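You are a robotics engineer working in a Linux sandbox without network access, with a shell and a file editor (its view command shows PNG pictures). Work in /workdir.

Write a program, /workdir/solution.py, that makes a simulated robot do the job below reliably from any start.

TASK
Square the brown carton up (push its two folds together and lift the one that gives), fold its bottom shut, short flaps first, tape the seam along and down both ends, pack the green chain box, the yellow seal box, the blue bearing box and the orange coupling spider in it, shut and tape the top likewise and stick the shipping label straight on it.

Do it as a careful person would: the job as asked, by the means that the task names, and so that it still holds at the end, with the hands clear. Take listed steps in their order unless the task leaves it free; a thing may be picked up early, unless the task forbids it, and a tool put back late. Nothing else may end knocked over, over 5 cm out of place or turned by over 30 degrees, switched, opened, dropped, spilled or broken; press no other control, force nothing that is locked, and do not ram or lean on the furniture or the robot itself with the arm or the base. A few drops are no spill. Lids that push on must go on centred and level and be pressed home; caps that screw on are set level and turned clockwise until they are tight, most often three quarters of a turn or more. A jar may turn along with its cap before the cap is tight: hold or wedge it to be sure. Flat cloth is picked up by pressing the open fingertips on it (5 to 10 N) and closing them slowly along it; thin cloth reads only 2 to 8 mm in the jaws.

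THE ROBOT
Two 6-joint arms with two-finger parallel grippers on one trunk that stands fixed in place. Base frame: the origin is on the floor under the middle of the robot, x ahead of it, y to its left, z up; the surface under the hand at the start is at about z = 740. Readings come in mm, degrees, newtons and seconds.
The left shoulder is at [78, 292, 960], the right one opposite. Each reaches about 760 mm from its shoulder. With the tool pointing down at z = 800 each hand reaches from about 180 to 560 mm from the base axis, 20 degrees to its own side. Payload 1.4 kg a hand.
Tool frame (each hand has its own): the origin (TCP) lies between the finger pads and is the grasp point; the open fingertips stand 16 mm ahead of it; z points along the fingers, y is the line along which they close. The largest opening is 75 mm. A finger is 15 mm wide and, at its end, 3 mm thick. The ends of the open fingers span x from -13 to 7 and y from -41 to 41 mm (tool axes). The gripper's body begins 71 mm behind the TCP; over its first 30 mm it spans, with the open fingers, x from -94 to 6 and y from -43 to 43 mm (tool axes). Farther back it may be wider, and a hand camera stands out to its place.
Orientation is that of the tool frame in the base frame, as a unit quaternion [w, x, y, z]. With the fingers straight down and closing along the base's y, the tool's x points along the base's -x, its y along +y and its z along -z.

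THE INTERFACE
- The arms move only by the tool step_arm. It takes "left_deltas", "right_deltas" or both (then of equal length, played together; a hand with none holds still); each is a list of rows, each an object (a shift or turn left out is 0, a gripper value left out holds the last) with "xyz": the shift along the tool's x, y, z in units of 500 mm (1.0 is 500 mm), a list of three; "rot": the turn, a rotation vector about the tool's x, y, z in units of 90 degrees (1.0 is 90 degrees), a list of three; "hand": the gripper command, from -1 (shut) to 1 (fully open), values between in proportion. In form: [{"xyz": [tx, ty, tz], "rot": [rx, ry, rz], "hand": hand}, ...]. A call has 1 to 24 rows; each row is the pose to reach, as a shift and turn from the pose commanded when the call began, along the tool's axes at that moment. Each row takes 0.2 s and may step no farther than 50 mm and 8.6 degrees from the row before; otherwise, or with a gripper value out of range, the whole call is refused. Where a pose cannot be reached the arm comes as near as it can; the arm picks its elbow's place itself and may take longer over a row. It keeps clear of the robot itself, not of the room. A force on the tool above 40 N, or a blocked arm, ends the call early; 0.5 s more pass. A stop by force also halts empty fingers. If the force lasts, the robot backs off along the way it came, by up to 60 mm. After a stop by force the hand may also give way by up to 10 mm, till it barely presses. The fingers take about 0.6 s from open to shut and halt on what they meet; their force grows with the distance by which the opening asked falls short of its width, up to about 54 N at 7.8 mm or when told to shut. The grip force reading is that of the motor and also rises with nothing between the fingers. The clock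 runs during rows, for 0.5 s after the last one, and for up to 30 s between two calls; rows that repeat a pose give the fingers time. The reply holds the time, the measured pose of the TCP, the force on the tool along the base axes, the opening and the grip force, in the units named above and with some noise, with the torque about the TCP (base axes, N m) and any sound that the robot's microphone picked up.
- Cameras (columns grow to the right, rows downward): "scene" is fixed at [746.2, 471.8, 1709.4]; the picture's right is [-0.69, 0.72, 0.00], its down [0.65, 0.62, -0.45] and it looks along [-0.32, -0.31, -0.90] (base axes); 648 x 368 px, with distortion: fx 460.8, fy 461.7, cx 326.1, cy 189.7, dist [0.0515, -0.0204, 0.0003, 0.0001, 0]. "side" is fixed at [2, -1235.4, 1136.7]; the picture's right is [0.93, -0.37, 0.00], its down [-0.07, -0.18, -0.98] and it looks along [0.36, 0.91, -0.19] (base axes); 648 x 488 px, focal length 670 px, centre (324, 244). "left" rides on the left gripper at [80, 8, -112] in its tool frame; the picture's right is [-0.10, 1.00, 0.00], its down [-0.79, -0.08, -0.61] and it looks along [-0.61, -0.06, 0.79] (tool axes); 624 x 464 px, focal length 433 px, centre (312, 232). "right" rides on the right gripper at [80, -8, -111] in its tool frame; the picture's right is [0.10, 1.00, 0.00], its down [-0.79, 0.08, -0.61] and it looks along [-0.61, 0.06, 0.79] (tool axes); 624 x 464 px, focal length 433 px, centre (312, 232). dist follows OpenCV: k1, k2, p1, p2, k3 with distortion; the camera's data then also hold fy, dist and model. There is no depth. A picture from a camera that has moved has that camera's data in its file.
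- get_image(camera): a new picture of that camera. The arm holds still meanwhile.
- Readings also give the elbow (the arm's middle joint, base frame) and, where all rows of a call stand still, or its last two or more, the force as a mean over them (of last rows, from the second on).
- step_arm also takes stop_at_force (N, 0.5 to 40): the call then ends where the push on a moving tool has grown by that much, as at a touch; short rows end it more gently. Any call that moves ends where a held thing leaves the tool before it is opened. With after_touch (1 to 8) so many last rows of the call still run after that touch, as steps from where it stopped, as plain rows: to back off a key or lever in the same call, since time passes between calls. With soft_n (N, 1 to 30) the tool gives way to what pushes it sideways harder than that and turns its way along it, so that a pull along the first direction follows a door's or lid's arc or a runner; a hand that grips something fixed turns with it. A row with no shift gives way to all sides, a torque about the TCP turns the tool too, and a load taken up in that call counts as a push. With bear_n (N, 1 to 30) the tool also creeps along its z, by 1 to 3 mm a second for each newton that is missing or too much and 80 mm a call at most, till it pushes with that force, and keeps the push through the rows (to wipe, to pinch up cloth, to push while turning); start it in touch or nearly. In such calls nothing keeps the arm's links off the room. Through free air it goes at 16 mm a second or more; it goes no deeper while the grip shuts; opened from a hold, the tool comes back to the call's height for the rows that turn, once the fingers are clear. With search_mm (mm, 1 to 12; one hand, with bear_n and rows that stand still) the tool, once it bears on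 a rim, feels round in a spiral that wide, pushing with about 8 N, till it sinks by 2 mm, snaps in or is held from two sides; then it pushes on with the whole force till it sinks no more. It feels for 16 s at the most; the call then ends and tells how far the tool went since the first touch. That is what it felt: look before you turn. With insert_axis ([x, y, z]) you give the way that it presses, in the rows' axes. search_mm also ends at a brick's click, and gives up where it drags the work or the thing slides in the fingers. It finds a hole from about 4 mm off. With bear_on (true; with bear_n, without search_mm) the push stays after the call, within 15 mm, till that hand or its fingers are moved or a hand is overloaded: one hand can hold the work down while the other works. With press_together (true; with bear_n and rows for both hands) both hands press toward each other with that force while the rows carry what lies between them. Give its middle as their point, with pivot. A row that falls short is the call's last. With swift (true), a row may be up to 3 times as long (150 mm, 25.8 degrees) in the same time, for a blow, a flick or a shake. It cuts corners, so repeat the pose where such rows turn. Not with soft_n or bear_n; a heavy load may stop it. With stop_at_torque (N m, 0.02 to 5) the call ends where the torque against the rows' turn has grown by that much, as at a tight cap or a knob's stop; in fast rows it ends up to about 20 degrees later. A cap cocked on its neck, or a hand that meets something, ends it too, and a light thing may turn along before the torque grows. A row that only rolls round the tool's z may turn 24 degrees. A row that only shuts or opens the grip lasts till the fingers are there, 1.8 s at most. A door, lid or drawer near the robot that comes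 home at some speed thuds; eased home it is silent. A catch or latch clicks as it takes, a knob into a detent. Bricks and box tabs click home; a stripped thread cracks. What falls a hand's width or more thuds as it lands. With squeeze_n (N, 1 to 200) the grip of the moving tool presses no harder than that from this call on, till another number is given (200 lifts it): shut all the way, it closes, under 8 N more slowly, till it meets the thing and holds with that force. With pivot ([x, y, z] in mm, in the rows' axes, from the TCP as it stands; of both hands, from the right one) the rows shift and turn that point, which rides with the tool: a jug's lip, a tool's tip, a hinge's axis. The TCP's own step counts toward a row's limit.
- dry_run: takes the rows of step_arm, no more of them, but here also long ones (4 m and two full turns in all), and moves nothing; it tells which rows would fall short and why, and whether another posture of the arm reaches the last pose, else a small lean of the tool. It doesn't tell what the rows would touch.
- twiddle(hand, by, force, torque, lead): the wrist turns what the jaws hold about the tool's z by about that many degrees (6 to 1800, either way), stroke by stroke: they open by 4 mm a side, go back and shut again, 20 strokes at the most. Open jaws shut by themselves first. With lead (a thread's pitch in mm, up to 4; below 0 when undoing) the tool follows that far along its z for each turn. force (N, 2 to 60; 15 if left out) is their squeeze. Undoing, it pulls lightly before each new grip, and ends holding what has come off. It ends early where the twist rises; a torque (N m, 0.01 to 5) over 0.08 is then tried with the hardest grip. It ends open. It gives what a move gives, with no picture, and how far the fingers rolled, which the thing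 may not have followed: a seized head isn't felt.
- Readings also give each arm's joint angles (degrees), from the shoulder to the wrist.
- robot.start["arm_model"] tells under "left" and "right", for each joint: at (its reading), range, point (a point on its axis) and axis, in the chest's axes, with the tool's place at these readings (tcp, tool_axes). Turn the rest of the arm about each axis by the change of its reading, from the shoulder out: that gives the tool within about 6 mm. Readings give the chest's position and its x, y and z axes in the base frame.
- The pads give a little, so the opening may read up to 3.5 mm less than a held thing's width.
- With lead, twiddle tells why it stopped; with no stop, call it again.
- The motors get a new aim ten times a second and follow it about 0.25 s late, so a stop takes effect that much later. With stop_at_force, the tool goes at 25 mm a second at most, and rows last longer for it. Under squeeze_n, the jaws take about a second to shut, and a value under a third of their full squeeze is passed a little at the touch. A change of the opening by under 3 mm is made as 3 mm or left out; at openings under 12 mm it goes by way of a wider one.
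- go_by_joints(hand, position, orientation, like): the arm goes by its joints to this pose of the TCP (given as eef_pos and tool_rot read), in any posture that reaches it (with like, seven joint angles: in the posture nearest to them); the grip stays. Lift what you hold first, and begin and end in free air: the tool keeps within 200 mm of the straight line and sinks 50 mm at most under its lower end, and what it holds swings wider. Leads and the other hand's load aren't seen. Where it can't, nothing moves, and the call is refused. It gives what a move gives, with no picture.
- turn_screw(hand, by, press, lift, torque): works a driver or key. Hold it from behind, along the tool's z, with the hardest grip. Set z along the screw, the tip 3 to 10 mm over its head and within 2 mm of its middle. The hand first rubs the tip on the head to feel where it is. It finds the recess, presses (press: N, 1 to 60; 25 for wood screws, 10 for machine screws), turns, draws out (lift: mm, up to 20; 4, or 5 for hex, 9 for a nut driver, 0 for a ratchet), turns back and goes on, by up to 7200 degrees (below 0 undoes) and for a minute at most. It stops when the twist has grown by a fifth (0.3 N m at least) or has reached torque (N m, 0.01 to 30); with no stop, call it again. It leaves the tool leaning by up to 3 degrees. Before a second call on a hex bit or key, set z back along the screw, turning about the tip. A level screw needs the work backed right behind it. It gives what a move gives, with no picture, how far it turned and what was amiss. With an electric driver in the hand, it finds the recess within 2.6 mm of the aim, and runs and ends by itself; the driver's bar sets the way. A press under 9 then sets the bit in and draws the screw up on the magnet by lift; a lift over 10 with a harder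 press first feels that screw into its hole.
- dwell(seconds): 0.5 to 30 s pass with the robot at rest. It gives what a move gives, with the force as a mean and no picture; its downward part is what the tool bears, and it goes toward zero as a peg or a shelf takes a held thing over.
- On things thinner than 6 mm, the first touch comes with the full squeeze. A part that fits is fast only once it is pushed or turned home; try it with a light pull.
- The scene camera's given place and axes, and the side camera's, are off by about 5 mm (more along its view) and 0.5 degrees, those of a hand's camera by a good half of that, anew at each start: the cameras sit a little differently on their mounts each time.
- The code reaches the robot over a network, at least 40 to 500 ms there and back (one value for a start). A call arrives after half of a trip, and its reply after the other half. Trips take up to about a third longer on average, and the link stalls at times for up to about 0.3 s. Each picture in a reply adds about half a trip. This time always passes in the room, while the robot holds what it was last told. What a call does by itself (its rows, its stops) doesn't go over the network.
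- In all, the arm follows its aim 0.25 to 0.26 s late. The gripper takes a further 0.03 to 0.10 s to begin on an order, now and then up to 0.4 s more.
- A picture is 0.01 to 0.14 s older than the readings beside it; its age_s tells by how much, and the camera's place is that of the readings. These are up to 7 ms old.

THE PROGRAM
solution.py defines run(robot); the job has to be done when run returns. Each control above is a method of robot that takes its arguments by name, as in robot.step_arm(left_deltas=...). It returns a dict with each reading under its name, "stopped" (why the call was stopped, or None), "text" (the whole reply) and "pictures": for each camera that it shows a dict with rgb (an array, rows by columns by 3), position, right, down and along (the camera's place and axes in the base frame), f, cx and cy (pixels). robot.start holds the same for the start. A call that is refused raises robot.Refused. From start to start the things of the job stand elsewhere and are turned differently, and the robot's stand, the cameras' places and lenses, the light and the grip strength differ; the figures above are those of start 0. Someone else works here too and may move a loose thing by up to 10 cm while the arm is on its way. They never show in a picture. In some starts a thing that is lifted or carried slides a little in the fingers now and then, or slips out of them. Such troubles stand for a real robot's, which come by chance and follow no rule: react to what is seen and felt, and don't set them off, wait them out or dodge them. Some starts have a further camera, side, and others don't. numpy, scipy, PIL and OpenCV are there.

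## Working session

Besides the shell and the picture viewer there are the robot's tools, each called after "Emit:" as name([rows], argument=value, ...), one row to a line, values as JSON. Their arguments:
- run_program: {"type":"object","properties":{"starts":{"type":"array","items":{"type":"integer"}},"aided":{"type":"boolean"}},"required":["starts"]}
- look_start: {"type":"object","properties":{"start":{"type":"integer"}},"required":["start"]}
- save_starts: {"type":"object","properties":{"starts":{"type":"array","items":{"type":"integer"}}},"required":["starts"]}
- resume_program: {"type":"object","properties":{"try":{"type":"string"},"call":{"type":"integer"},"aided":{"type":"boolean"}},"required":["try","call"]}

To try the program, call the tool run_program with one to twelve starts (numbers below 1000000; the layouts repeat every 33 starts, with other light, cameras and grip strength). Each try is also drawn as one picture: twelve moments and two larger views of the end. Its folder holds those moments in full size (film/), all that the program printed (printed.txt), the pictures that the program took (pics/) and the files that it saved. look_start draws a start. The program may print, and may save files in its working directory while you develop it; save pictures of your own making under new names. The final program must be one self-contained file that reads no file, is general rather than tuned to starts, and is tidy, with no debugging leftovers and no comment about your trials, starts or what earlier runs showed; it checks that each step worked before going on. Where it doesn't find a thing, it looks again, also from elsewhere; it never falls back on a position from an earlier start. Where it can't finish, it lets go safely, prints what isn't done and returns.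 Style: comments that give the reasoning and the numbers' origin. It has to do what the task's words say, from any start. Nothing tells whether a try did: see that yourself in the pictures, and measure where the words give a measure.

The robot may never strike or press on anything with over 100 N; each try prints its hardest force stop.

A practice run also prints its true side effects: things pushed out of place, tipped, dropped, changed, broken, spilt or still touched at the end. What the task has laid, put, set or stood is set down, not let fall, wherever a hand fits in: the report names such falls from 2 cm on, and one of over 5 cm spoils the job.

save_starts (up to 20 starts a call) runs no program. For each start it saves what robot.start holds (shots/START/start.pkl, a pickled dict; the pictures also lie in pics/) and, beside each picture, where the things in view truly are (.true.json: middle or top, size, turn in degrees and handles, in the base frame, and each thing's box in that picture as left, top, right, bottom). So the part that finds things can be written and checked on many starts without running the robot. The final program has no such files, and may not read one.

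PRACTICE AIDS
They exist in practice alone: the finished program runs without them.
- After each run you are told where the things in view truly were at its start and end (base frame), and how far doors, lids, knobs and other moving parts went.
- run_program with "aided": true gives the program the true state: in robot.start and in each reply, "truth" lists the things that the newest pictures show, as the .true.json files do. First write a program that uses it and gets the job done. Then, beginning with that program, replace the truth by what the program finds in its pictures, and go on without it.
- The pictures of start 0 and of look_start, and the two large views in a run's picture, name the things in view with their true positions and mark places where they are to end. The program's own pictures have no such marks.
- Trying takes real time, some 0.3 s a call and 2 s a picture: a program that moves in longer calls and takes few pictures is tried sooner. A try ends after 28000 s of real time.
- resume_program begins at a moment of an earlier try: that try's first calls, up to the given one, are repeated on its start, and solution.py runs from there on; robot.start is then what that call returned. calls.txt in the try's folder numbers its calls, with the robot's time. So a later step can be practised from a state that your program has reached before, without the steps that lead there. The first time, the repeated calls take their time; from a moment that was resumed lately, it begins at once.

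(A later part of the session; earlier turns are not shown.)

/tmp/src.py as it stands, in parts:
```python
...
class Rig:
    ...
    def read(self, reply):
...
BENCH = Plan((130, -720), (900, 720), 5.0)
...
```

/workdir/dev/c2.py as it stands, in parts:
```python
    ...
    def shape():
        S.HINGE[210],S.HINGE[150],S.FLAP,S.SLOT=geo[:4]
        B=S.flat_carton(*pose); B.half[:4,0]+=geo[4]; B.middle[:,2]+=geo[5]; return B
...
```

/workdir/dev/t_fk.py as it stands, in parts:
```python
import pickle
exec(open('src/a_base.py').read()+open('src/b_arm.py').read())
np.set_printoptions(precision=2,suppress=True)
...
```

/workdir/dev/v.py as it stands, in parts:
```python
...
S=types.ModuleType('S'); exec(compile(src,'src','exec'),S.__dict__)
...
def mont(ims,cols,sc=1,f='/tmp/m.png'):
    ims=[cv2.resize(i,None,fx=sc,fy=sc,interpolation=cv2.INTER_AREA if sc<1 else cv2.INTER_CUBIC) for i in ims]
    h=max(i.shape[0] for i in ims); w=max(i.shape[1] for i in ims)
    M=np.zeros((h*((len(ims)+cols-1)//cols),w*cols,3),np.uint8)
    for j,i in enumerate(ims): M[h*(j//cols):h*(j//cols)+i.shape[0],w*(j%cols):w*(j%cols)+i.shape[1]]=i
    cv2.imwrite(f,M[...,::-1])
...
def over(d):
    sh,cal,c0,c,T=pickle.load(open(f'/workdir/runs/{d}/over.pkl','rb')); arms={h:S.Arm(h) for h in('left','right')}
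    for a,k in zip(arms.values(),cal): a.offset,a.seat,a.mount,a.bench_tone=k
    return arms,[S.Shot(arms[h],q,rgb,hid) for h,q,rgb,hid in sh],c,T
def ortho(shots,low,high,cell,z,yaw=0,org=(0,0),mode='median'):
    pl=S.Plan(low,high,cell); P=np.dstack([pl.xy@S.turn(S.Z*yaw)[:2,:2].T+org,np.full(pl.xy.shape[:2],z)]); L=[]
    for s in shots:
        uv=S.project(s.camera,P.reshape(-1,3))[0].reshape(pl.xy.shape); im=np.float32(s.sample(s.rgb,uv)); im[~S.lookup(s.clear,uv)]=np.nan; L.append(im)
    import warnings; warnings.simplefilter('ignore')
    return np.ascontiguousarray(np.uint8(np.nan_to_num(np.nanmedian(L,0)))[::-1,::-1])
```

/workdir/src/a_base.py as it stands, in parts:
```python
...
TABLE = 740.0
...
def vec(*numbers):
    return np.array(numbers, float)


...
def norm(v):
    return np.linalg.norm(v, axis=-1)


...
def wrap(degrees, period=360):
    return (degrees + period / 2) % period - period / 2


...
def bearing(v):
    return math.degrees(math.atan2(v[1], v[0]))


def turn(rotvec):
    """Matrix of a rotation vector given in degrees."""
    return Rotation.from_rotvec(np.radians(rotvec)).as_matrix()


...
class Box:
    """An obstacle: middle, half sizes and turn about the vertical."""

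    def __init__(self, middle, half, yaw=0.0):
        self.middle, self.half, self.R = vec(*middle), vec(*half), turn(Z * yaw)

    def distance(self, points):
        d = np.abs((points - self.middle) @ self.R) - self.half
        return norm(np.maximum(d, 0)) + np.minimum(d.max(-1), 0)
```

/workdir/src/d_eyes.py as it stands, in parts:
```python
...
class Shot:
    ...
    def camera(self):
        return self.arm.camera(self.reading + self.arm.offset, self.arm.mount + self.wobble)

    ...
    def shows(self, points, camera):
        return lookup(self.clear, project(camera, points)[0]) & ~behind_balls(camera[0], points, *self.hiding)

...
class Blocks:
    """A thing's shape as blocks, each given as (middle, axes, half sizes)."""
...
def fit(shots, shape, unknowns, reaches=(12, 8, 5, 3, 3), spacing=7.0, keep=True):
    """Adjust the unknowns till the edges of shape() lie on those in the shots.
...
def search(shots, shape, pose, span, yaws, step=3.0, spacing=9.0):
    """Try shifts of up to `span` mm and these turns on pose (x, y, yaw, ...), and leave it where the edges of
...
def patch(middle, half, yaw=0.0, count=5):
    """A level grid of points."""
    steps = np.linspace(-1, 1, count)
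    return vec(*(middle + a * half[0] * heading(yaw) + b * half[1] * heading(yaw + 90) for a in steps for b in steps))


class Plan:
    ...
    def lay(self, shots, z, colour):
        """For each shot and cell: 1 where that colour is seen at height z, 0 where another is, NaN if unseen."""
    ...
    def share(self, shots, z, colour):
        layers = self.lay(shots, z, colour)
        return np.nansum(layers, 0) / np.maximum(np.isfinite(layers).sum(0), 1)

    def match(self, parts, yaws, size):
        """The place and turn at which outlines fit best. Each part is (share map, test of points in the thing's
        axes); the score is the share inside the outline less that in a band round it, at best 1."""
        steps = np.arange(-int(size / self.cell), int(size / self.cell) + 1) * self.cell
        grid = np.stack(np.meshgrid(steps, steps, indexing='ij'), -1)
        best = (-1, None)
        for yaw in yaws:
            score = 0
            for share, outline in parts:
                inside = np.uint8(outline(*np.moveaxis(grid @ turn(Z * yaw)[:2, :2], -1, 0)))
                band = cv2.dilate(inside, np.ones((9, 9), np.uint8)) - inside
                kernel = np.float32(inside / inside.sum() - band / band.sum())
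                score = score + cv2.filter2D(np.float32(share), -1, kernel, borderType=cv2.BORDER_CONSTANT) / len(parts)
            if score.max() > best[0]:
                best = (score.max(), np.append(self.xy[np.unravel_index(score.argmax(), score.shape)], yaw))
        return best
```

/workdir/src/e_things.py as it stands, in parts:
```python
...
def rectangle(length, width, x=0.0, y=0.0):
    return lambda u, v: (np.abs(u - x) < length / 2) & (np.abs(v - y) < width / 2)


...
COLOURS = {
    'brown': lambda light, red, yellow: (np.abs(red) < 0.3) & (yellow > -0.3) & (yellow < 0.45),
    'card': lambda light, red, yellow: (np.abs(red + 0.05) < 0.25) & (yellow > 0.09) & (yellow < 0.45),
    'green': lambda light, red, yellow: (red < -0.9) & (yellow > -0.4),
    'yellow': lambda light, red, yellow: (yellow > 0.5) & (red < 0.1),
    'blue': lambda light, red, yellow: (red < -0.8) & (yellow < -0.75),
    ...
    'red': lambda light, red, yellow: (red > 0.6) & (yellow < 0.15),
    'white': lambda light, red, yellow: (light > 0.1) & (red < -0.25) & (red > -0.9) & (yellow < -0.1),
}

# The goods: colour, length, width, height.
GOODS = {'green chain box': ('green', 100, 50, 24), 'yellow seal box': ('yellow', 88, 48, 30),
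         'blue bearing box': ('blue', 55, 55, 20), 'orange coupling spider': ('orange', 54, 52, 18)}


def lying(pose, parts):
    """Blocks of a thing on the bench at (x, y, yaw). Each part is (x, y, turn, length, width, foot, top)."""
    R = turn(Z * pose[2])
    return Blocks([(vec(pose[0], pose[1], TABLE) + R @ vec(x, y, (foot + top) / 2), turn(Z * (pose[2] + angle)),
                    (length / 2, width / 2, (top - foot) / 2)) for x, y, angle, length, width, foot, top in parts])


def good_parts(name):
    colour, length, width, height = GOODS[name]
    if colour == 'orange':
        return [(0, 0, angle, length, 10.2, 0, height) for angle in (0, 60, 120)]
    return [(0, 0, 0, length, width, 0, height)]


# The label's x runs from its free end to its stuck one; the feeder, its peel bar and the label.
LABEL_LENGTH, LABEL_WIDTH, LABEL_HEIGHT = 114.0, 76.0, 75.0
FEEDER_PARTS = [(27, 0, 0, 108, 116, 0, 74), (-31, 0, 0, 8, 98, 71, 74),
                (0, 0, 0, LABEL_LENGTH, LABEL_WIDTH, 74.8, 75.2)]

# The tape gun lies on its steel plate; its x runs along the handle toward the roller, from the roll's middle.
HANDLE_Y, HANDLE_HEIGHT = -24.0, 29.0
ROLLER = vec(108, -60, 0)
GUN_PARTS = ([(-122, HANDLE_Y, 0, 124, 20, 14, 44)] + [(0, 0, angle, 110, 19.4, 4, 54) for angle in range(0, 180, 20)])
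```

```bash
cd /workdir && cat dev/e6.py dev/e9.py dev/e10.py dev/e11.py dev/e12.py dev/e13.py | cut -c1-240
```

```text
FROM='017_start1/stood'
def main(robot,b):
    c,R=rep(b,'start')
    ex=unit(R[:,0]*[1,1,0]); ey=np.cross(Z,ex); top=c+Z*46.7
    def sh(a,r=55,tilt=38,off=4):
        o={}
        for h,sg in(('left',1),('right',-1)):
            i=ex*sg; Rt=frame(i*S(tilt)-Z*Co(tilt),x=-i)
            o[h]=(tip(top-i*105+(i*S(a)+Z*Co(a))*r+(-i*Co(a)+Z*S(a))*off,Rt),Rt,0)
        return o
    def mv(L,**k): return b.move(**{h:[a[h] for a in L] for h in('left','right')},**k)
    for h in('left','right'): goto(b,h,*sh(0,95,off=35)[h])
    mv([sh(0,55,off=25)]); rep(b,'near')
    for a in (30,60,90,110,130,140):
        mv([sh(a-20),sh(a-10),sh(a)],step=8,hold=1); rep(b,f'a{a}')
    mv([sh(a) for a in range(130,20,-10)],step=8); mv([sh(20,100,off=20)]); rep(b,'released'); mark(b,'short')
    def lg(a,r=55,off=4):
        o={}
        for h,sg in(('left',1),('right',-1)):
            i=ey*sg; Rt=rot(ex,20)@frame(ex*sg*S(25)-Z*Co(25),x=-ey)
            o[h]=(tip(top+Z*4.3-i*75-ex*sg*60+(i*S(a)+Z*Co(a))*r+(-i*Co(a)+Z*S(a))*off,Rt),Rt,0)
        return o
    for h in('left','right'): goto(b,h,*lg(0,110,off=35)[h])
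    mv([lg(0,55,off=35)]); rep(b,'near')
    for a in (30,60,90,100):
        mv([lg(a-20),lg(a-10),lg(a)],step=8,hold=1); rep(b,f'a{a}')
    mv([lg(a) for a in range(90,10,-10)],step=8); mv([lg(10,110,off=20)]); rep(b,'released'); mark(b,'long')
FROM='020_start1/short'
def graspB(al): return frame([S(al),0,-Co(al)],x=[Co(al),0,S(al)])
def main(robot,b):
    b.move(left=(b.cmd['left'][0]+V(20,0,70),None),right=(b.cmd['right'][0]+V(20,0,70),None))
    c,R=rep(b,'start')
    ex=unit(R[:,0]*[1,1,0]); ey=np.cross(Z,ex); top=c+Z*51
    u=unit(ex*1.2+ey); RL=frame(u*S(52)-Z*Co(52),x=-u); RR=rot(ex,5)@frame(-ex*S(45)-Z*Co(45),x=-ey)
    def one(h,a,r,M,off=5,pit=8,top=top):
        sg=1 if h=='left' else -1; Rt=RL if sg>0 else rot(ex,pit)@frame(-ex*S(45)-Z*Co(45),x=-ey)
        i=ey*sg; al=i*S(a)+Z*Co(a); n=i*Co(a)-Z*S(a)
        return ffp(b,h,top-i*75-ex*(45-sg*5)+al*r-n*off,Rt,M/r*1000*(n-0.1*al))+(0,)
    HS=('left','right')
    for h in HS: goto(b,h,*one(h,0,100,0,off=30,pit=22))
    b.move(**{h:one(h,0,57,0,off=25) for h in HS})
    b.move(**{h:one(h,0,57,.05) for h in HS},step=6)
    M={h:.2 for h in HS}; A={h:0 for h in HS}
    for it in range(22):
        b.move(**{h:one(h,min(A[h]+5,min(A.values())+12,89),57-12*min(1,A[h]/60),M[h],off=8,top=(top+c+Z*51)/2) for h in HS},step=6)
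        c1,_=rep(b,f'it{it} {list(M.values())}',('scene','side'))
        for h,sg in(('left',1),('right',-1)):
            p,Rm=b.pose(h); t=p+Rm@V(1,0,16)-(c1+Z*51-ey*sg*75); b.P('    tip',h,round(t@ey*sg),round(t[2]))
        top=c1+Z*51
        for h,k in(('left','front'),('right','back')):
            a=robot.truth[f'brown carton {k} bottom flap']['now']
            if a<A[h]+3 and a<min(A.values())+8: M[h]=round(M[h]+.08,2)
            if a>A[h]+9: M[h]=round(M[h]-.06,2)
            A[h]=a
        if np.linalg.norm(c1-c)>40: return
        if min(A.values())>84: break
    top=c1+Z*51
    mark(b,'long')
    b.move(left=ffp(b,'left',top-ex*55+Z*4,RL,-Z*8)+(75,),step=3,hold=3); rep(b,'straddle')
    b.move(left=ffp(b,'left',top-ex*55+Z*4,RL,-Z*20)+(75,),step=5,hold=1)
    b.move(right=(b.cmd['right'][0]+V(0,-30,60),None)); rep(b,'held',('scene','side','left')); mark(b,'held')
    if min(robot.truth[f'brown carton {k} bottom flap']['now'] for k in('front','back'))<80: return
    G=rot(Z,9); H=V(409,-239,769); grip=H+G@V(42,0,-4); Rt=grasp(10)
    goto(b,'right',grip+Z*120,G@Rt,60); b.move(right=(grip,None),step=12,hold=2); b.move(right=(None,None,0),hold=5)
    b.move(right=(grip+Z*70,None),step=15)
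    G2=rot(Z,80); g2=V(575,-285,765)
    b.move(right=(g2+Z*70,G2@Rt)); b.move(right=(g2+Z*3,None),step=6,hold=2); b.move(right=(None,None,60),hold=4); p=b.pose('right')[0]
    b.move(right=(g2+Z*80,None)); rep(b,'parked',('scene','side','right')); g=robot.fresh.get('red tape gun'); b.P(g,p)
    if g: G2=rot(Z,g['yaw']); g2=V(*g['handles'][0])+G2@V(42,0,-4)
    Rt=graspB(10)
    goto(b,'right',g2+Z*70,G2@Rt,60); b.move(right=(g2,None),step=12,hold=2); b.move(right=(None,None,0),hold=5); rep(b,'regrasp',('scene','side','right'))
    b.move(right=(g2+V(-60,0,200),None),step=15); rep(b,'lifted'); b.P(robot.fresh.get('red tape gun'),b.pose('right')); mark(b,'gun')
FROM='026_start1/held'
def main(robot,b):
    p,R=b.pose('left'); b.move(left=(p,R),step=15); b.move(left=(p+V(0,20,70),R))
    c,R=rep(b,'free')
    ex=unit(R[:,0]*[1,1,0]); ey=np.cross(Z,ex); top=c+Z*54.5; d=-ex
    RL=frame(ex*S(25)-Z*Co(25),x=-ex)
    goto(b,'left',tip(top+d*65+Z*80,RL),RL,58)
    b.move(left=(tip(top+d*65+Z*35,RL),RL),step=10)
    b.move(left=ffp(b,'left',top+d*65,RL,-Z*14),step=5); rep(b,'closed')
    G=rot(Z,9); H=V(409,-239,769); grip=H+G@V(42,0,-4); Rt=grasp(10)
    goto(b,'right',grip+Z*120,G@Rt,60); b.move(right=(grip,None),step=12,hold=2); b.move(right=(None,None,0),hold=5)
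    b.move(right=(grip+Z*70,None),step=15)
    G2=rot(Z,80); g2=V(575,-285,765)
    b.move(right=(g2+Z*70,G2@Rt)); b.move(right=(g2+Z*3,None),step=6,hold=2); b.move(right=(None,None,60),hold=4)
    b.move(right=(g2+Z*80,None)); rep(b,'parked',('scene','side','right')); g=robot.fresh.get('red tape gun')
    G2=rot(Z,g['yaw']); o=V(*g['handles'][0])-G2@V(-122,-24,0); g2=o+G2@V(-85,-24,-2)
    Rt=graspB(15)
    goto(b,'right',g2+Z*70,G2@Rt,60); b.move(right=(g2,None),step=12,hold=2); b.move(right=(None,None,0),hold=5)
    p,R=b.pose('right'); b.st['grasp']=(G2.T@(p-o),G2.T@R); grep(b,'regrasp')
    b.move(right=(g2+V(-60,0,200),None),step=15); grep(b,'lifted')
    G=gunframe(d,10); ro=top-d*(105+45)-Z*45
    goto(b,'right',*gunff(b,ro+V(0,-80,40),G)); grep(b,'upright')
    b.move(right=gunff(b,ro,G),step=15,hold=2); grep(b,'before',('scene','side','right','left'))
    b.st.update(top=top,d=d); mark(b,'gun')
FROM='027_start1/gun'
def gservo(b,ro,G,F=V(0,0,0),n=2,step=8):
    for k in range(n):
        cor=b.st.get('cor',V(0,0,0))
        b.move(right=gunff(b,ro+cor,G,F,3.6),step=step)
        if b.last['right_grip_width']<10: raise RuntimeError('gun lost')
        e=ro-gunnow(b)[0]
        if F.any(): u=unit(F); e=e-u*(e@u)
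        b.st['cor']=cor+np.clip(e*0.6,-8,8)
def main(robot,b):
    c,R=rep(b,'start'); ex=unit(R[:,0]*[1,1,0]); d=-ex; top=c+Z*54.5+X*6
    G=gunframe(d,10); cams=('scene','side','left')
    gservo(b,top-d*128-Z*45,G,n=2,step=5); grep(b,'low',cams)
    gservo(b,top-d*120.5-Z*45,G,d*1.5); grep(b,'touch',cams)
    gservo(b,top-d*120.5-Z*45,G,d*4); grep(b,'press',cams); mark(b,'press')
    gservo(b,top-d*120.5-Z*25,G,d*4); grep(b,'up20',cams)
    gservo(b,top-d*120.5-Z*5,G,d*3); grep(b,'up40',cams)
    gservo(b,top-d*117+Z*8.5,G,unit(d-Z)*3); grep(b,'edge',cams)
    gservo(b,top-d*100+Z*12,G,-Z*5); grep(b,'top',cams)
    gservo(b,top-d*60+Z*12,G,-Z*5); grep(b,'top2',cams)
    gservo(b,top-d*20+Z*12,G,-Z*5); grep(b,'top3',cams); mark(b,'mid')
FROM='029_start1/press'
def main(robot,b):
    c,R=rep(b,'start'); ex=unit(R[:,0]*[1,1,0]); d=-ex; top=c+Z*54.5+X*8
    G=gunframe(d,10); cams=('scene','side','left')
    gservo(b,top-d*119-Z*5,G,d*2.5,step=5)
    gservo(b,top-d*117+Z*14,G,d*1.5); grep(b,'edge',cams)
    gservo(b,top-d*98+Z*12,G,-Z*1,n=1); gservo(b,top-d*90+Z*12,G,-Z*4,n=1); grep(b,'top',cams)
    gservo(b,top-d*50+Z*12,G,-Z*5)
    gservo(b,top-d*10+Z*12,G,-Z*5); grep(b,'top3',cams); mark(b,'mid')
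    p,R=b.pose('left'); b.move(left=(p,R),step=8); b.move(left=(p+V(0,40,30),R)); b.move(left=(p+V(0,170,40),R)); grep(b,'released',cams)
    gservo(b,top+d*40+Z*12,G,-Z*5); grep(b,'top4',cams)
    gservo(b,top+d*90+Z*12,G,-Z*5); grep(b,'top5',cams); mark(b,'end')
FROM='030_start1/end'
def main(robot,b):
    c,R=rep(b,'start'); ex=unit(R[:,0]*[1,1,0]); d=-ex; top=c+Z*54.5+X*8
    G=gunframe(d,10); cams=('left',)
    b.move(left=(b.cmd['left'][0]+V(-40,40,0),None))
    lookat(b,'left',V(210,200,930),top+d*125-Z*20,130)
    def sh(t):
        robot.get_image(camera='left'); b.P(t,robot.n,(gunnow(b)[0]-top).round(),b.last['text'][-150:].replace('\n',' '))
    gservo(b,top+d*104+Z*12,G,-Z*4); b.st['cor']*=0
    gservo(b,top+d*135+Z*8,G); sh('past')
    for z in(-15,-30,-45,-60): gservo(b,top+d*140+Z*z,G); sh(z)
    gservo(b,top+d*140-Z*60,gunframe(d,-10)); sh('l-10')
    gservo(b,top+d*160-Z*60,gunframe(d,-10)); sh('out')
    gservo(b,top+d*160+Z*40,G,step=20); sh('up')
 right when yaw~0: starts 12,24,27). yaw mostly -62..-102.
 Steel side plate at the bottom.
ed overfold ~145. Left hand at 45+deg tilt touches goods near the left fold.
of back wall as capture. Spring-back: 54->12.8, 107->49.7.
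t y=+-46.5, long at +-51 (long flaps stick out 4.5 mm further).
/rep from truth, ffp().
tail -165): d=270..345 margin 20-48.
9deg) -> 1 px. Wrist flex 0.3deg/Nm.
```

```bash
cd /workdir
cat > dev/d1.py <<'E'
from v import *
ims=[]
for st in (0,16,17,23,24):
    arms,sh,c,T=over(f'035_start{st}')
    im=ortho(sh,(130,-720),(900,720),5.0,740)
    b=S.BENCH.lay(sh,740,S.COLOURS['brown']); sha=np.nansum(b,0)/np.maximum(np.isfinite(b).sum(0),1)
    n=np.isfinite(b).sum(0)
    g=np.uint8(np.dstack([sha*255,sha*255,np.where(n==0,120,sha*255)]))[::-1,::-1]
    w=S.BENCH.share(sh,742,S.COLOURS['white']); w=np.uint8(np.dstack([w*255]*3))[::-1,::-1]
    ims+=[im,np.ascontiguousarray(g),np.ascontiguousarray(w)]
    print(st,{k:np.round(t['centre']).tolist()+[t.get('yaw')] for k,t in T.items() if 'flap' not in k and 'wall' not in k})
mont(ims,3,1.5)
E
cd dev && python3 d1.py | cut -c1-600
```

```text
Traceback (most recent call last):
  File "/workdir/dev/d1.py", line 11, in <module>
    print(st,{k:np.round(t['centre']).tolist()+[t.get('yaw')] for k,t in T.items() if 'flap' not in k and 'wall' not in k})
                         ~^^^^^^^^^^
KeyError: 'centre'
```

View /tmp/m.png

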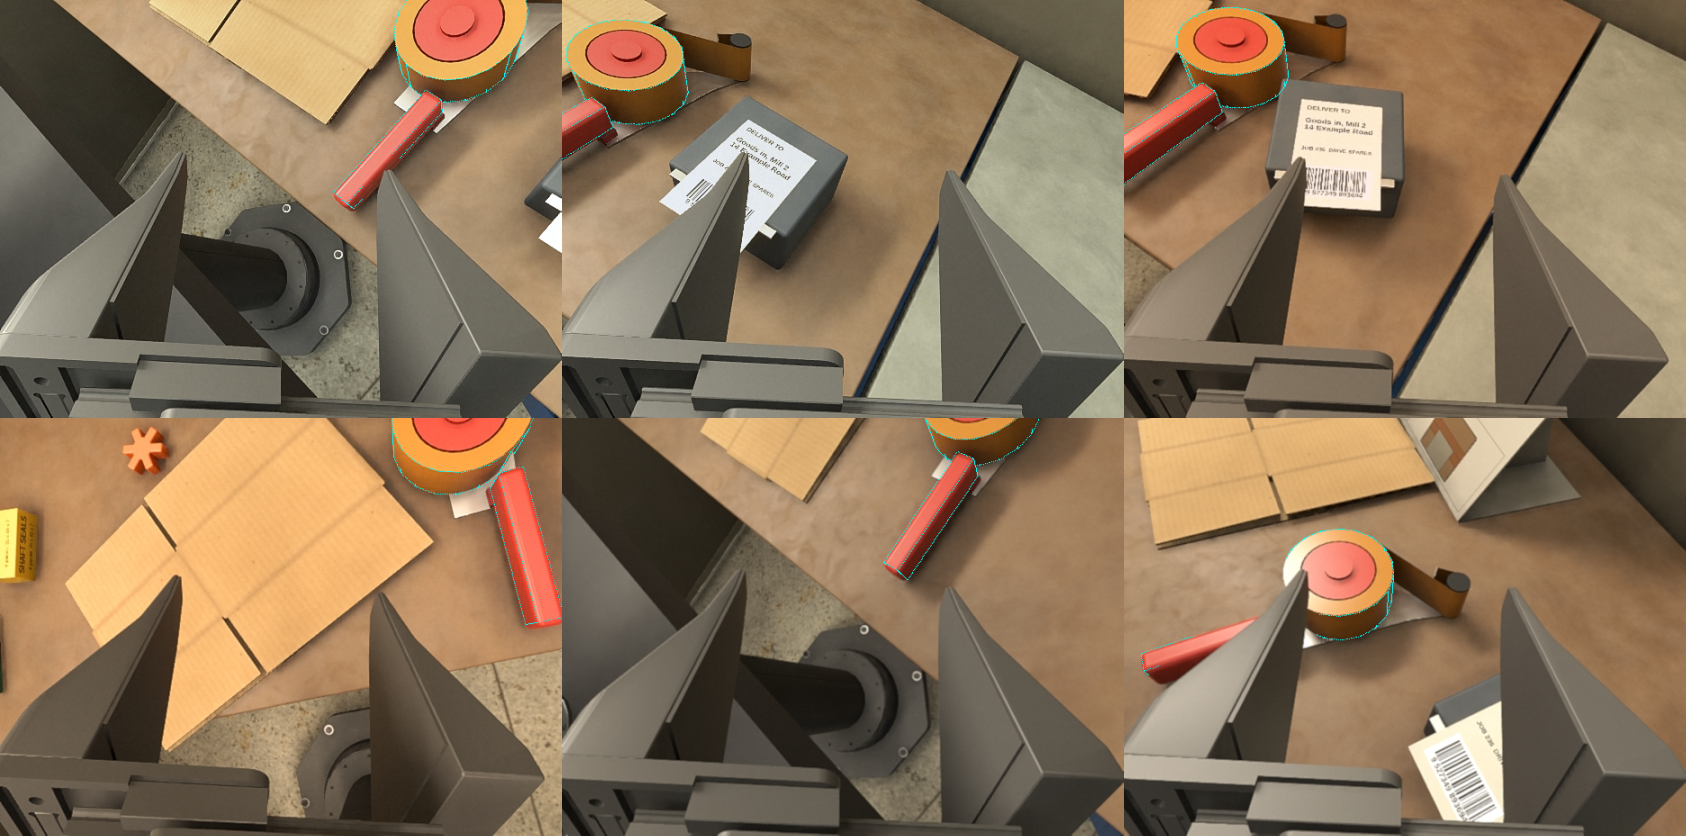

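```bash
cd /workdir/dev && sed -i "s/np.round(t\['centre'\])/np.round(t.get('centre',t.get('top',[0])))/" d1.py && python3 d1.py | cut -c1-600
```

```text
0 {'brown carton': [435.0, 64.0, 742.0, -67.0], 'green chain box': [623.0, 223.0, 752.0, 82.0], 'brown carton inside': [394.0, 46.0, 818.0, -67.0], 'yellow seal box': [391.0, 442.0, 755.0, -177.0], 'blue bearing box': [383.0, 312.0, 750.0, 55.0], 'orange coupling spider': [488.0, 451.0, 749.0, -32.0], 'shipping label': [554.0, -435.0, 815.0, -97.0], 'red tape gun': [496.0, -254.0, 769.0, -2.0], 'label feeder': [580.0, -438.0, 777.0, -97.0], 'carton leaflet': [805.0, -59.0, 873.0, -90.0]}
16 {'green chain box': [561.0, 374.0, 752.0, -67.0], 'brown carton inside': [446.0, 78.0, 818.0, -90.0], 'yellow seal box': [404.0, 454.0, 755.0, -96.0], 'blue bearing box': [417.0, 240.0, 750.0, 106.0], 'orange coupling spider': [520.0, 256.0, 749.0, 25.0], 'shipping label': [434.0, -434.0, 815.0, -90.0], 'red tape gun': [462.0, -245.0, 769.0, -4.0], 'brown carton': [491.0, 78.0, 742.0, -90.0], 'carton leaflet': [784.0, 95.0, 873.0, -89.0], 'label feeder': [460.0, -434.0, 777.0, -90.0]}
17 {'brown carton': [461.0, 97.0, 742.0, -66.0], 'green chain box': [470.0, 394.0, 752.0, 174.0], 'brown carton inside': [421.0, 79.0, 818.0, -66.0], 'yellow seal box': [598.0, 308.0, 755.0, -13.0], 'blue bearing box': [627.0, 459.0, 750.0, -10.0], 'orange coupling spider': [653.0, 94.0, 749.0, -169.0], 'shipping label': [478.0, -413.0, 815.0, -58.0], 'red tape gun': [506.0, -234.0, 769.0, -2.0], 'label feeder': [500.0, -399.0, 777.0, -58.0]}
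23 {'brown carton': [346.0, 75.0, 742.0, -87.0], 'green chain box': [442.0, 482.0, 752.0, 159.0], 'brown carton inside': [301.0, 72.0, 818.0, -87.0], 'yellow seal box': [414.0, 312.0, 755.0, 7.0], 'blue bearing box': [589.0, 173.0, 750.0, -46.0], 'orange coupling spider': [380.0, 231.0, 749.0, -106.0], 'shipping label': [550.0, -463.0, 815.0, -73.0], 'carton leaflet': [769.0, 39.0, 873.0, -88.0], 'red tape gun': [483.0, -240.0, 769.0, 21.0], 'label feeder': [575.0, -455.0, 777.0, -73.0]}
24 {'brown carton': [451.0, 103.0, 742.0, 1.0], 'green chain box': [467.0, 452.0, 752.0, -124.0], 'brown carton inside': [451.0, 58.0, 818.0, 1.0], 'yellow seal box': [368.0, 556.0, 755.0, 92.0], 'blue bearing box': [624.0, 274.0, 750.0, -42.0], 'orange coupling spider': [334.0, 457.0, 749.0, -38.0], 'shipping label': [584.0, -383.0, 815.0, -86.0], 'red tape gun': [493.0, -171.0, 769.0, 3.0], 'label feeder': [610.0, -381.0, 777.0, -86.0]}
```

View /tmp/m.png

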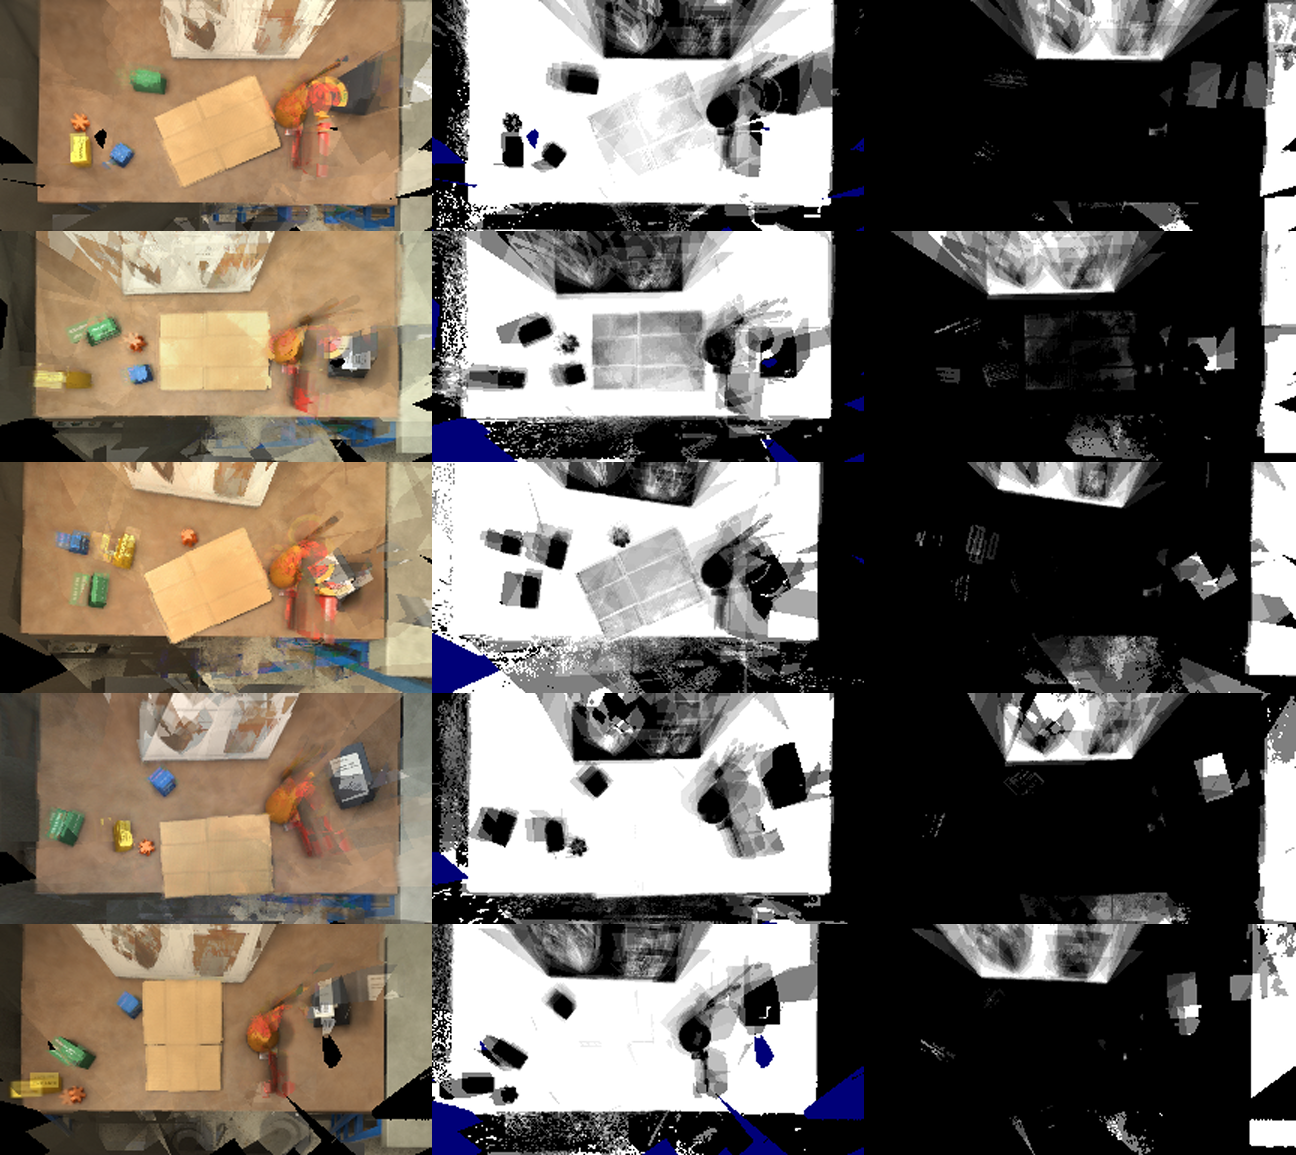

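```bash
cd /workdir && python3 - <<'E'
import re
p='src/a_base.py'; s=open(p).read()
s=s.replace('''    """An obstacle: middle, half sizes and turn about the vertical."""

    def __init__(self, middle, half, yaw=0.0):
        self.middle, self.half, self.R = vec(*middle), vec(*half), turn(Z * yaw)

    def distance(self, points):
        d = np.abs((points - self.middle) @ self.R) - self.half
''','''    """An obstacle: middle, half sizes and axes."""

    def __init__(self, middle, half, axes=np.eye(3)):
        self.middle, self.half, self.axes = vec(*middle), vec(*half), axes

    def distance(self, points):
        d = np.abs((points - self.middle) @ self.axes) - self.half
''')
open(p,'w').write(s)
p='src/d_eyes.py'; s=open(p).read()
s=s.replace('''    def match(self, parts, yaws, size):''','''    def match(self, parts, yaws, size, allowed=True):''')
s=s.replace('''            if score.max() > best[0]:
                best = (score.max(), np.append''','''            score = score * allowed
            if score.max() > best[0]:
                best = (score.max(), np.append''')
open(p,'w').write(s)
p='src/e_things.py'; s=open(p).read()
i=s.index("# The goods: colour")
s=s[:i].replace("""    'white': lambda light, red, yellow: (light > 0.1) & (red < -0.25) & (red > -0.9) & (yellow < -0.1),
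""","""    'white': lambda light, red, yellow: (light > 0.1) & (red < -0.25) & (red > -0.9) & (yellow < -0.1),
    'dark': lambda light, red, yellow: (light < -0.1) & (red < -0.35) & (red > -1.1) & (yellow < -0.25),
""")+'''# The goods: colour, length, width, height.
GOODS = {'green chain box': ('green', 100, 50, 24), 'yellow seal box': ('yellow', 88, 48, 30),
         'blue bearing box': ('blue', 55, 55, 20), 'orange coupling spider': ('orange', 54, 52, 18)}
LABEL_LENGTH, LABEL_WIDTH, LABEL_HEIGHT = 114.0, 76.0, 75.0
# The tape gun's x runs along its handle toward the roller, from the roll's middle; it lies on its steel plate.
HANDLE_Y, HANDLE_HEIGHT = -26.0, 28.0
ROLLER, ROLLER_RADIUS = vec(108, -60, 0), 12.0


def disc(radius):
    return lambda u, v: np.hypot(u, v) < radius


class Kind:
    """What a loose thing looks like.

    parts: its blocks as (x, y, turn, length, width, foot, top); marks: its coloured patches as (colour, height,
    outline); period: the turn after which it looks the same; bulk: boxes round it as (x, y, length, width, top)."""

    def __init__(self, parts, marks, period, bulk):
        self.parts, self.marks, self.period, self.bulk = parts, marks, period, bulk


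def good_kind(colour, length, width, height):
    bulk = [(0, 0, length, width, height)]
    if colour == 'orange':
        legs = [(0, 0, angle, length, 10.2, 0, height) for angle in (0, 60, 120)]
        return Kind(legs, [(colour, height - 4, disc(24))], 60, bulk)
    return Kind([(0, 0, 0, length, width, 0, height)], [(colour, height - 4, rectangle(length, width))],
                90 if length == width else 180, bulk)


KINDS = {name: good_kind(*good) for name, good in GOODS.items()}
KINDS['tape gun'] = Kind(
    [(-122, HANDLE_Y, 0, 125, 18, 12, 44)] + [(0, 0, angle, 108, 19, 5, 52) for angle in range(0, 180, 20)],
    [('red', 38, rectangle(125, 24, -122, HANDLE_Y)), ('red', 52, disc(37))], 360,
    [(-122, HANDLE_Y, 126, 22, 45), (-8, 0, 128, 110, 58), (75, -45, 94, 60, 54)])
# The feeder's origin is its label's middle, and its x runs from the label's free end to the stuck one.
KINDS['label feeder'] = Kind(
    [(27, 0, 0, 108, 116, 0, 74), (-31, 0, 0, 8, 98, 71, 74), (0, 0, 0, LABEL_LENGTH, LABEL_WIDTH, 74.8, 75.2)],
    [('white', 75, rectangle(LABEL_LENGTH, LABEL_WIDTH)),
     ('dark', 74, lambda u, v: rectangle(108, 116, 27)(u, v) & ~rectangle(LABEL_LENGTH, LABEL_WIDTH)(u, v))], 360,
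    [(12, 0, 138, 116, 76)])


class Thing:
    """A loose thing on the bench, at pose (x, y, yaw)."""

    def __init__(self, name):
        self.name, self.pose = name, vec(0, 0, 0)

    @property
    def kind(self):
        return KINDS[self.name]

    @property
    def axes(self):
        return turn(Z * self.pose[2])

    def point(self, x=0.0, y=0.0, z=0.0):
        return vec(*self.pose[:2], TABLE) + self.axes @ vec(x, y, z)

    def blocks(self):
        return [(self.point(x, y, (foot + top) / 2), turn(Z * (self.pose[2] + angle)),
                 (length / 2, width / 2, (top - foot) / 2)) for x, y, angle, length, width, foot, top in self.kind.parts]

    def boxes(self):
        return [Box(self.point(x, y, top / 2), (length / 2, width / 2, top / 2), self.axes)
                for x, y, length, width, top in self.kind.bulk]

    def points(self):
        """Points spread over its top, for a camera to aim at."""
        return np.concatenate([patch(box.middle + Z * box.half[2], box.half, self.pose[2], 3) for box in self.boxes()])

    def spot(self, shots, plan, around=0.0, swing=180.0, allowed=True):
        """Take the pose at which its colours fit best, within `swing` of the yaw `around`; returns the score."""
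        swing = min(swing, self.kind.period / 2)
        marks = [(plan.share(shots, TABLE + height, COLOURS[colour]), outline)
                 for colour, height, outline in self.kind.marks]
        size = max(norm(vec(abs(x) + length / 2, abs(y) + width / 2)) for x, y, length, width, _ in self.kind.bulk)
        score, pose = plan.match(marks, around + np.arange(-swing, swing, 6), size + 5 * plan.cell, allowed)
        self.pose[:] = pose
        return score

    def pin(self, shots):
        """Refine the pose on the edges in the shots; returns the share of edges found."""
        swing = 30 if self.kind.period < 180 else 12
        search(shots, lambda: Blocks(self.blocks()), self.pose, 15, np.arange(-swing, swing + 1, 3), 2.5, 6.0)
        return fit(shots, lambda: Blocks(self.blocks()), [(self.pose, vec(5, 5, 4))], (8, 5, 3, 3), 4.0)
'''
open(p,'w').write(s)
p='src/f_survey.py'; s=open(p).read()
s+='''

def bench_edges(shots):
    """The bench top's front, right and left edges: the sharpest steps between brown and not brown."""
    brown = BENCH.share(shots, TABLE, COLOURS['brown'])
    xs, ys = BENCH.xy[:, 0, 0], BENCH.xy[0, :, 1]

    def rise(profile):
        return np.convolve(np.pad(profile, (5, 4), 'edge'), np.repeat([1, -1], 5), 'valid')

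    front = xs[np.argmax(rise(brown[:, np.abs(ys) < 450].mean(1)) * (xs < 450))]
    across = rise(brown[(xs > front + 40) & (xs < front + 400)].mean(0))
    return front, ys[np.argmax(across * (ys < -380))], ys[np.argmin(across * (ys > 380))]


def card_boxes(shots):
    """The instruction card, an A3 sheet that leans back by 26 degrees on a stand, from the white strip at its foot."""
    foot = BENCH.share(shots, TABLE + 2, COLOURS['white']) - BENCH.share(shots, TABLE + 2, COLOURS['brown'])
    _, (x, y, yaw) = BENCH.match([(foot, rectangle(30, 420, 15))], range(-18, 19, 2), 240, BENCH.xy[..., 0] > 500)
    axes, leaning = turn(Z * yaw), turn(Z * yaw) @ turn(Y * 26)
    return [Box(vec(x, y, TABLE) + leaning @ vec(15, 0, 150), (20, 215, 152), leaning),
            Box(vec(x, y, TABLE) + axes @ vec(115, 0, 60), (85, 215, 60), axes)]
'''
open(p,'w').write(s)
E
cat > dev/d2.py <<'E'
from v import *
import time
ims=[]
for st in (0,16,17,23,24):
    arms,sh,c,T=over(f'035_start{st}')
    e=S.bench_edges(sh); cb=S.card_boxes(sh); print(st,e,cb[0].middle,cb[1].middle,S.bearing(cb[1].axes[:,0]),T.get('carton leaflet',{}).get('centre'))
    xy=S.BENCH.xy; P3=np.dstack([xy,np.full(xy.shape[:2],750)])
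    ok=(xy[...,0]>e[0])&(xy[...,1]>e[1])&(xy[...,1]<e[2])&(np.minimum(cb[0].distance(P3),cb[1].distance(P3))>20)&(xy[...,0]<e[0]+480)
    for n in S.KINDS:
        t0=time.time(); t=S.Thing(n); sc=t.spot(sh,S.BENCH,0,180 if n in S.GOODS else 60,ok); p0=t.pose.copy()
        near=[s for s in sh if s.shows(t.points(),s.camera).mean()>0.7]
        near.sort(key=lambda s:S.norm(s.camera[0]-t.point()))
        f=t.pin(near[:1]) if near else -1
        k={'tape gun':'red tape gun','label feeder':'shipping label'}.get(n,n); tt=T.get(k)
        tc=np.array(tt.get('centre',tt.get('top')))[:2] if tt else np.zeros(2); ty=tt['yaw']+(90 if 'label' in n else 0) if tt else 0
        if n=='tape gun': tc=tc+(t.axes@[30.5,9.5,0])[:2]
        print('  ',n[:8],'%.2f'%sc,p0[:2]-tc,'%.0f'%S.wrap(p0[2]-ty,t.kind.period),'| %.2f'%f,len(near),t.pose[:2]-tc,'%.0f'%S.wrap(t.pose[2]-ty,t.kind.period),'%.1fs'%(time.time()-t0))
E
cd dev && python3 d2.py 2>&1| tail -40 | cut -c1-200
```

```text
0 (np.float64(220.0), np.float64(-615.0), np.float64(600.0)) [774.2 -65.  868.2] [810. -65. 800.] 0.0 [805.0, -59.0, 873.0]
   green ch 0.59 [-8. -8.] -4 | 0.76 7 [-10.3  -7.9] -1 0.3s
   yellow s 0.88 [-6. -2.] 3 | 0.76 1 [-11.   -5.1] -1 0.3s
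   blue bea 0.77 [-8. -7.] 8 | 0.60 2 [-9.  -3.9] 0 0.3s
   orange c 0.56 [-18. -11.] 2 | 0.71 2 [-7.3 -6.4] -0 0.3s
   tape gun 0.75 [-6.8 -4.5] 2 | 0.77 3 [ 1.  -4.4] 0 0.6s
   label fe 0.59 [-9. -5.] 1 | 0.69 1 [-4.8 -7.8] 0 0.5s
16 (np.float64(280.0), np.float64(-610.0), np.float64(685.0)) [764.2  95.  868.2] [800.  95. 800.] 0.0 [784.0, 95.0, 873.0]
   green ch 0.61 [-16.   6.] 1 | 0.59 3 [-10.4   2.6] -1 0.3s
   yellow s 0.28 [ 6. 31.] 6 | 0.48 4 [-10.2  20.6] -0 0.3s
   blue bea 0.69 [-2.  0.] 5 | 0.83 5 [ 2.8 -1.8] -3 0.3s
   orange c 0.47 [ -50. -526.] 5 | 0.31 4 [ -57.4 -508.7] -6 0.3s
   tape gun 0.63 [7.5 0.5] 4 | -1.00 0 [7.5 0.5] 4 0.5s
   label fe 0.46 [-4. -6.] 0 | 0.78 1 [-1.7 -5.4] -0 0.5s
17 (np.float64(315.0), np.float64(-565.0), np.float64(650.0)) [853.   51.2 868.2] [888.3  45.  800. ] -9.999999999999998 None
   green ch 0.73 [-10.   1.] 0 | 0.84 3 [-7.9  0.7] -1 0.3s
   yellow s 0.29 [-13.   2.] -5 | 0.93 3 [-10.7  -1. ] -1 0.3s
   blue bea 0.79 [-12.  -4.] 1 | 0.83 2 [-9.3 -3.6] -1 0.3s
   orange c 0.36 [-148. -284.] 19 | 0.29 9 [-160.6 -301. ] -16 0.3s
   tape gun 0.73 [-11.8  -4.5] 2 | 0.82 1 [-8.6 -5.6] 0 0.5s
   label fe 0.46 [-18.  -7.] -2 | 0.80 1 [-13.8  -5.8] -0 0.4s
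23 (np.float64(230.0), np.float64(-610.0), np.float64(600.0)) [749.2  35.  868.2] [785.  35. 800.] 0.0 [769.0, 39.0, 873.0]
   green ch 0.70 [ 3. -2.] 3 | 0.76 3 [-4.6 -2.3] -0 0.3s
   yellow s 0.81 [-4. -2.] -1 | 0.82 3 [-3.1 -3.2] -0 0.3s
   blue bea 0.73 [ 1. -3.] -5 | 0.71 6 [ 1.6 -0.4] 0 0.2s
   orange c 0.60 [ 0. -6.] 16 | 0.73 4 [-0.9 -2.9] 1 0.2s
   tape gun 0.72 [ 7.  -4.9] -3 | 0.70 1 [4.3 0.7] 0 0.6s
   label fe 0.73 [-5. -7.] 1 | 0.85 1 [-5.7 -5.5] -0 0.5s
24 (np.float64(275.0), np.float64(-565.0), np.float64(655.0)) [789.2 112.2 868.2] [824.9 111.  800. ] -2.0 None
   green ch 0.71 [-7. -2.] 4 | 0.86 2 [-7.4  0.9] -0 0.3s
   yellow s 0.84 [-8. -1.] 4 | 0.93 2 [-11.2  -0. ] -0 0.3s
   blue bea 0.83 [-9.  1.] 3 | 0.69 8 [-8.6 -2.7] -1 0.3s
   orange c 0.72 [-9. -2.] 8 | 0.76 2 [-11.5   1.1] 0 0.3s
   tape gun 0.76 [-2.3 -1.6] 3 | -1.00 0 [-2.3 -1.6] 3 0.4s
   label fe 0.60 [-4. -2.] 2 | 0.83 1 [-0.5 -2.4] -0 0.5s
```

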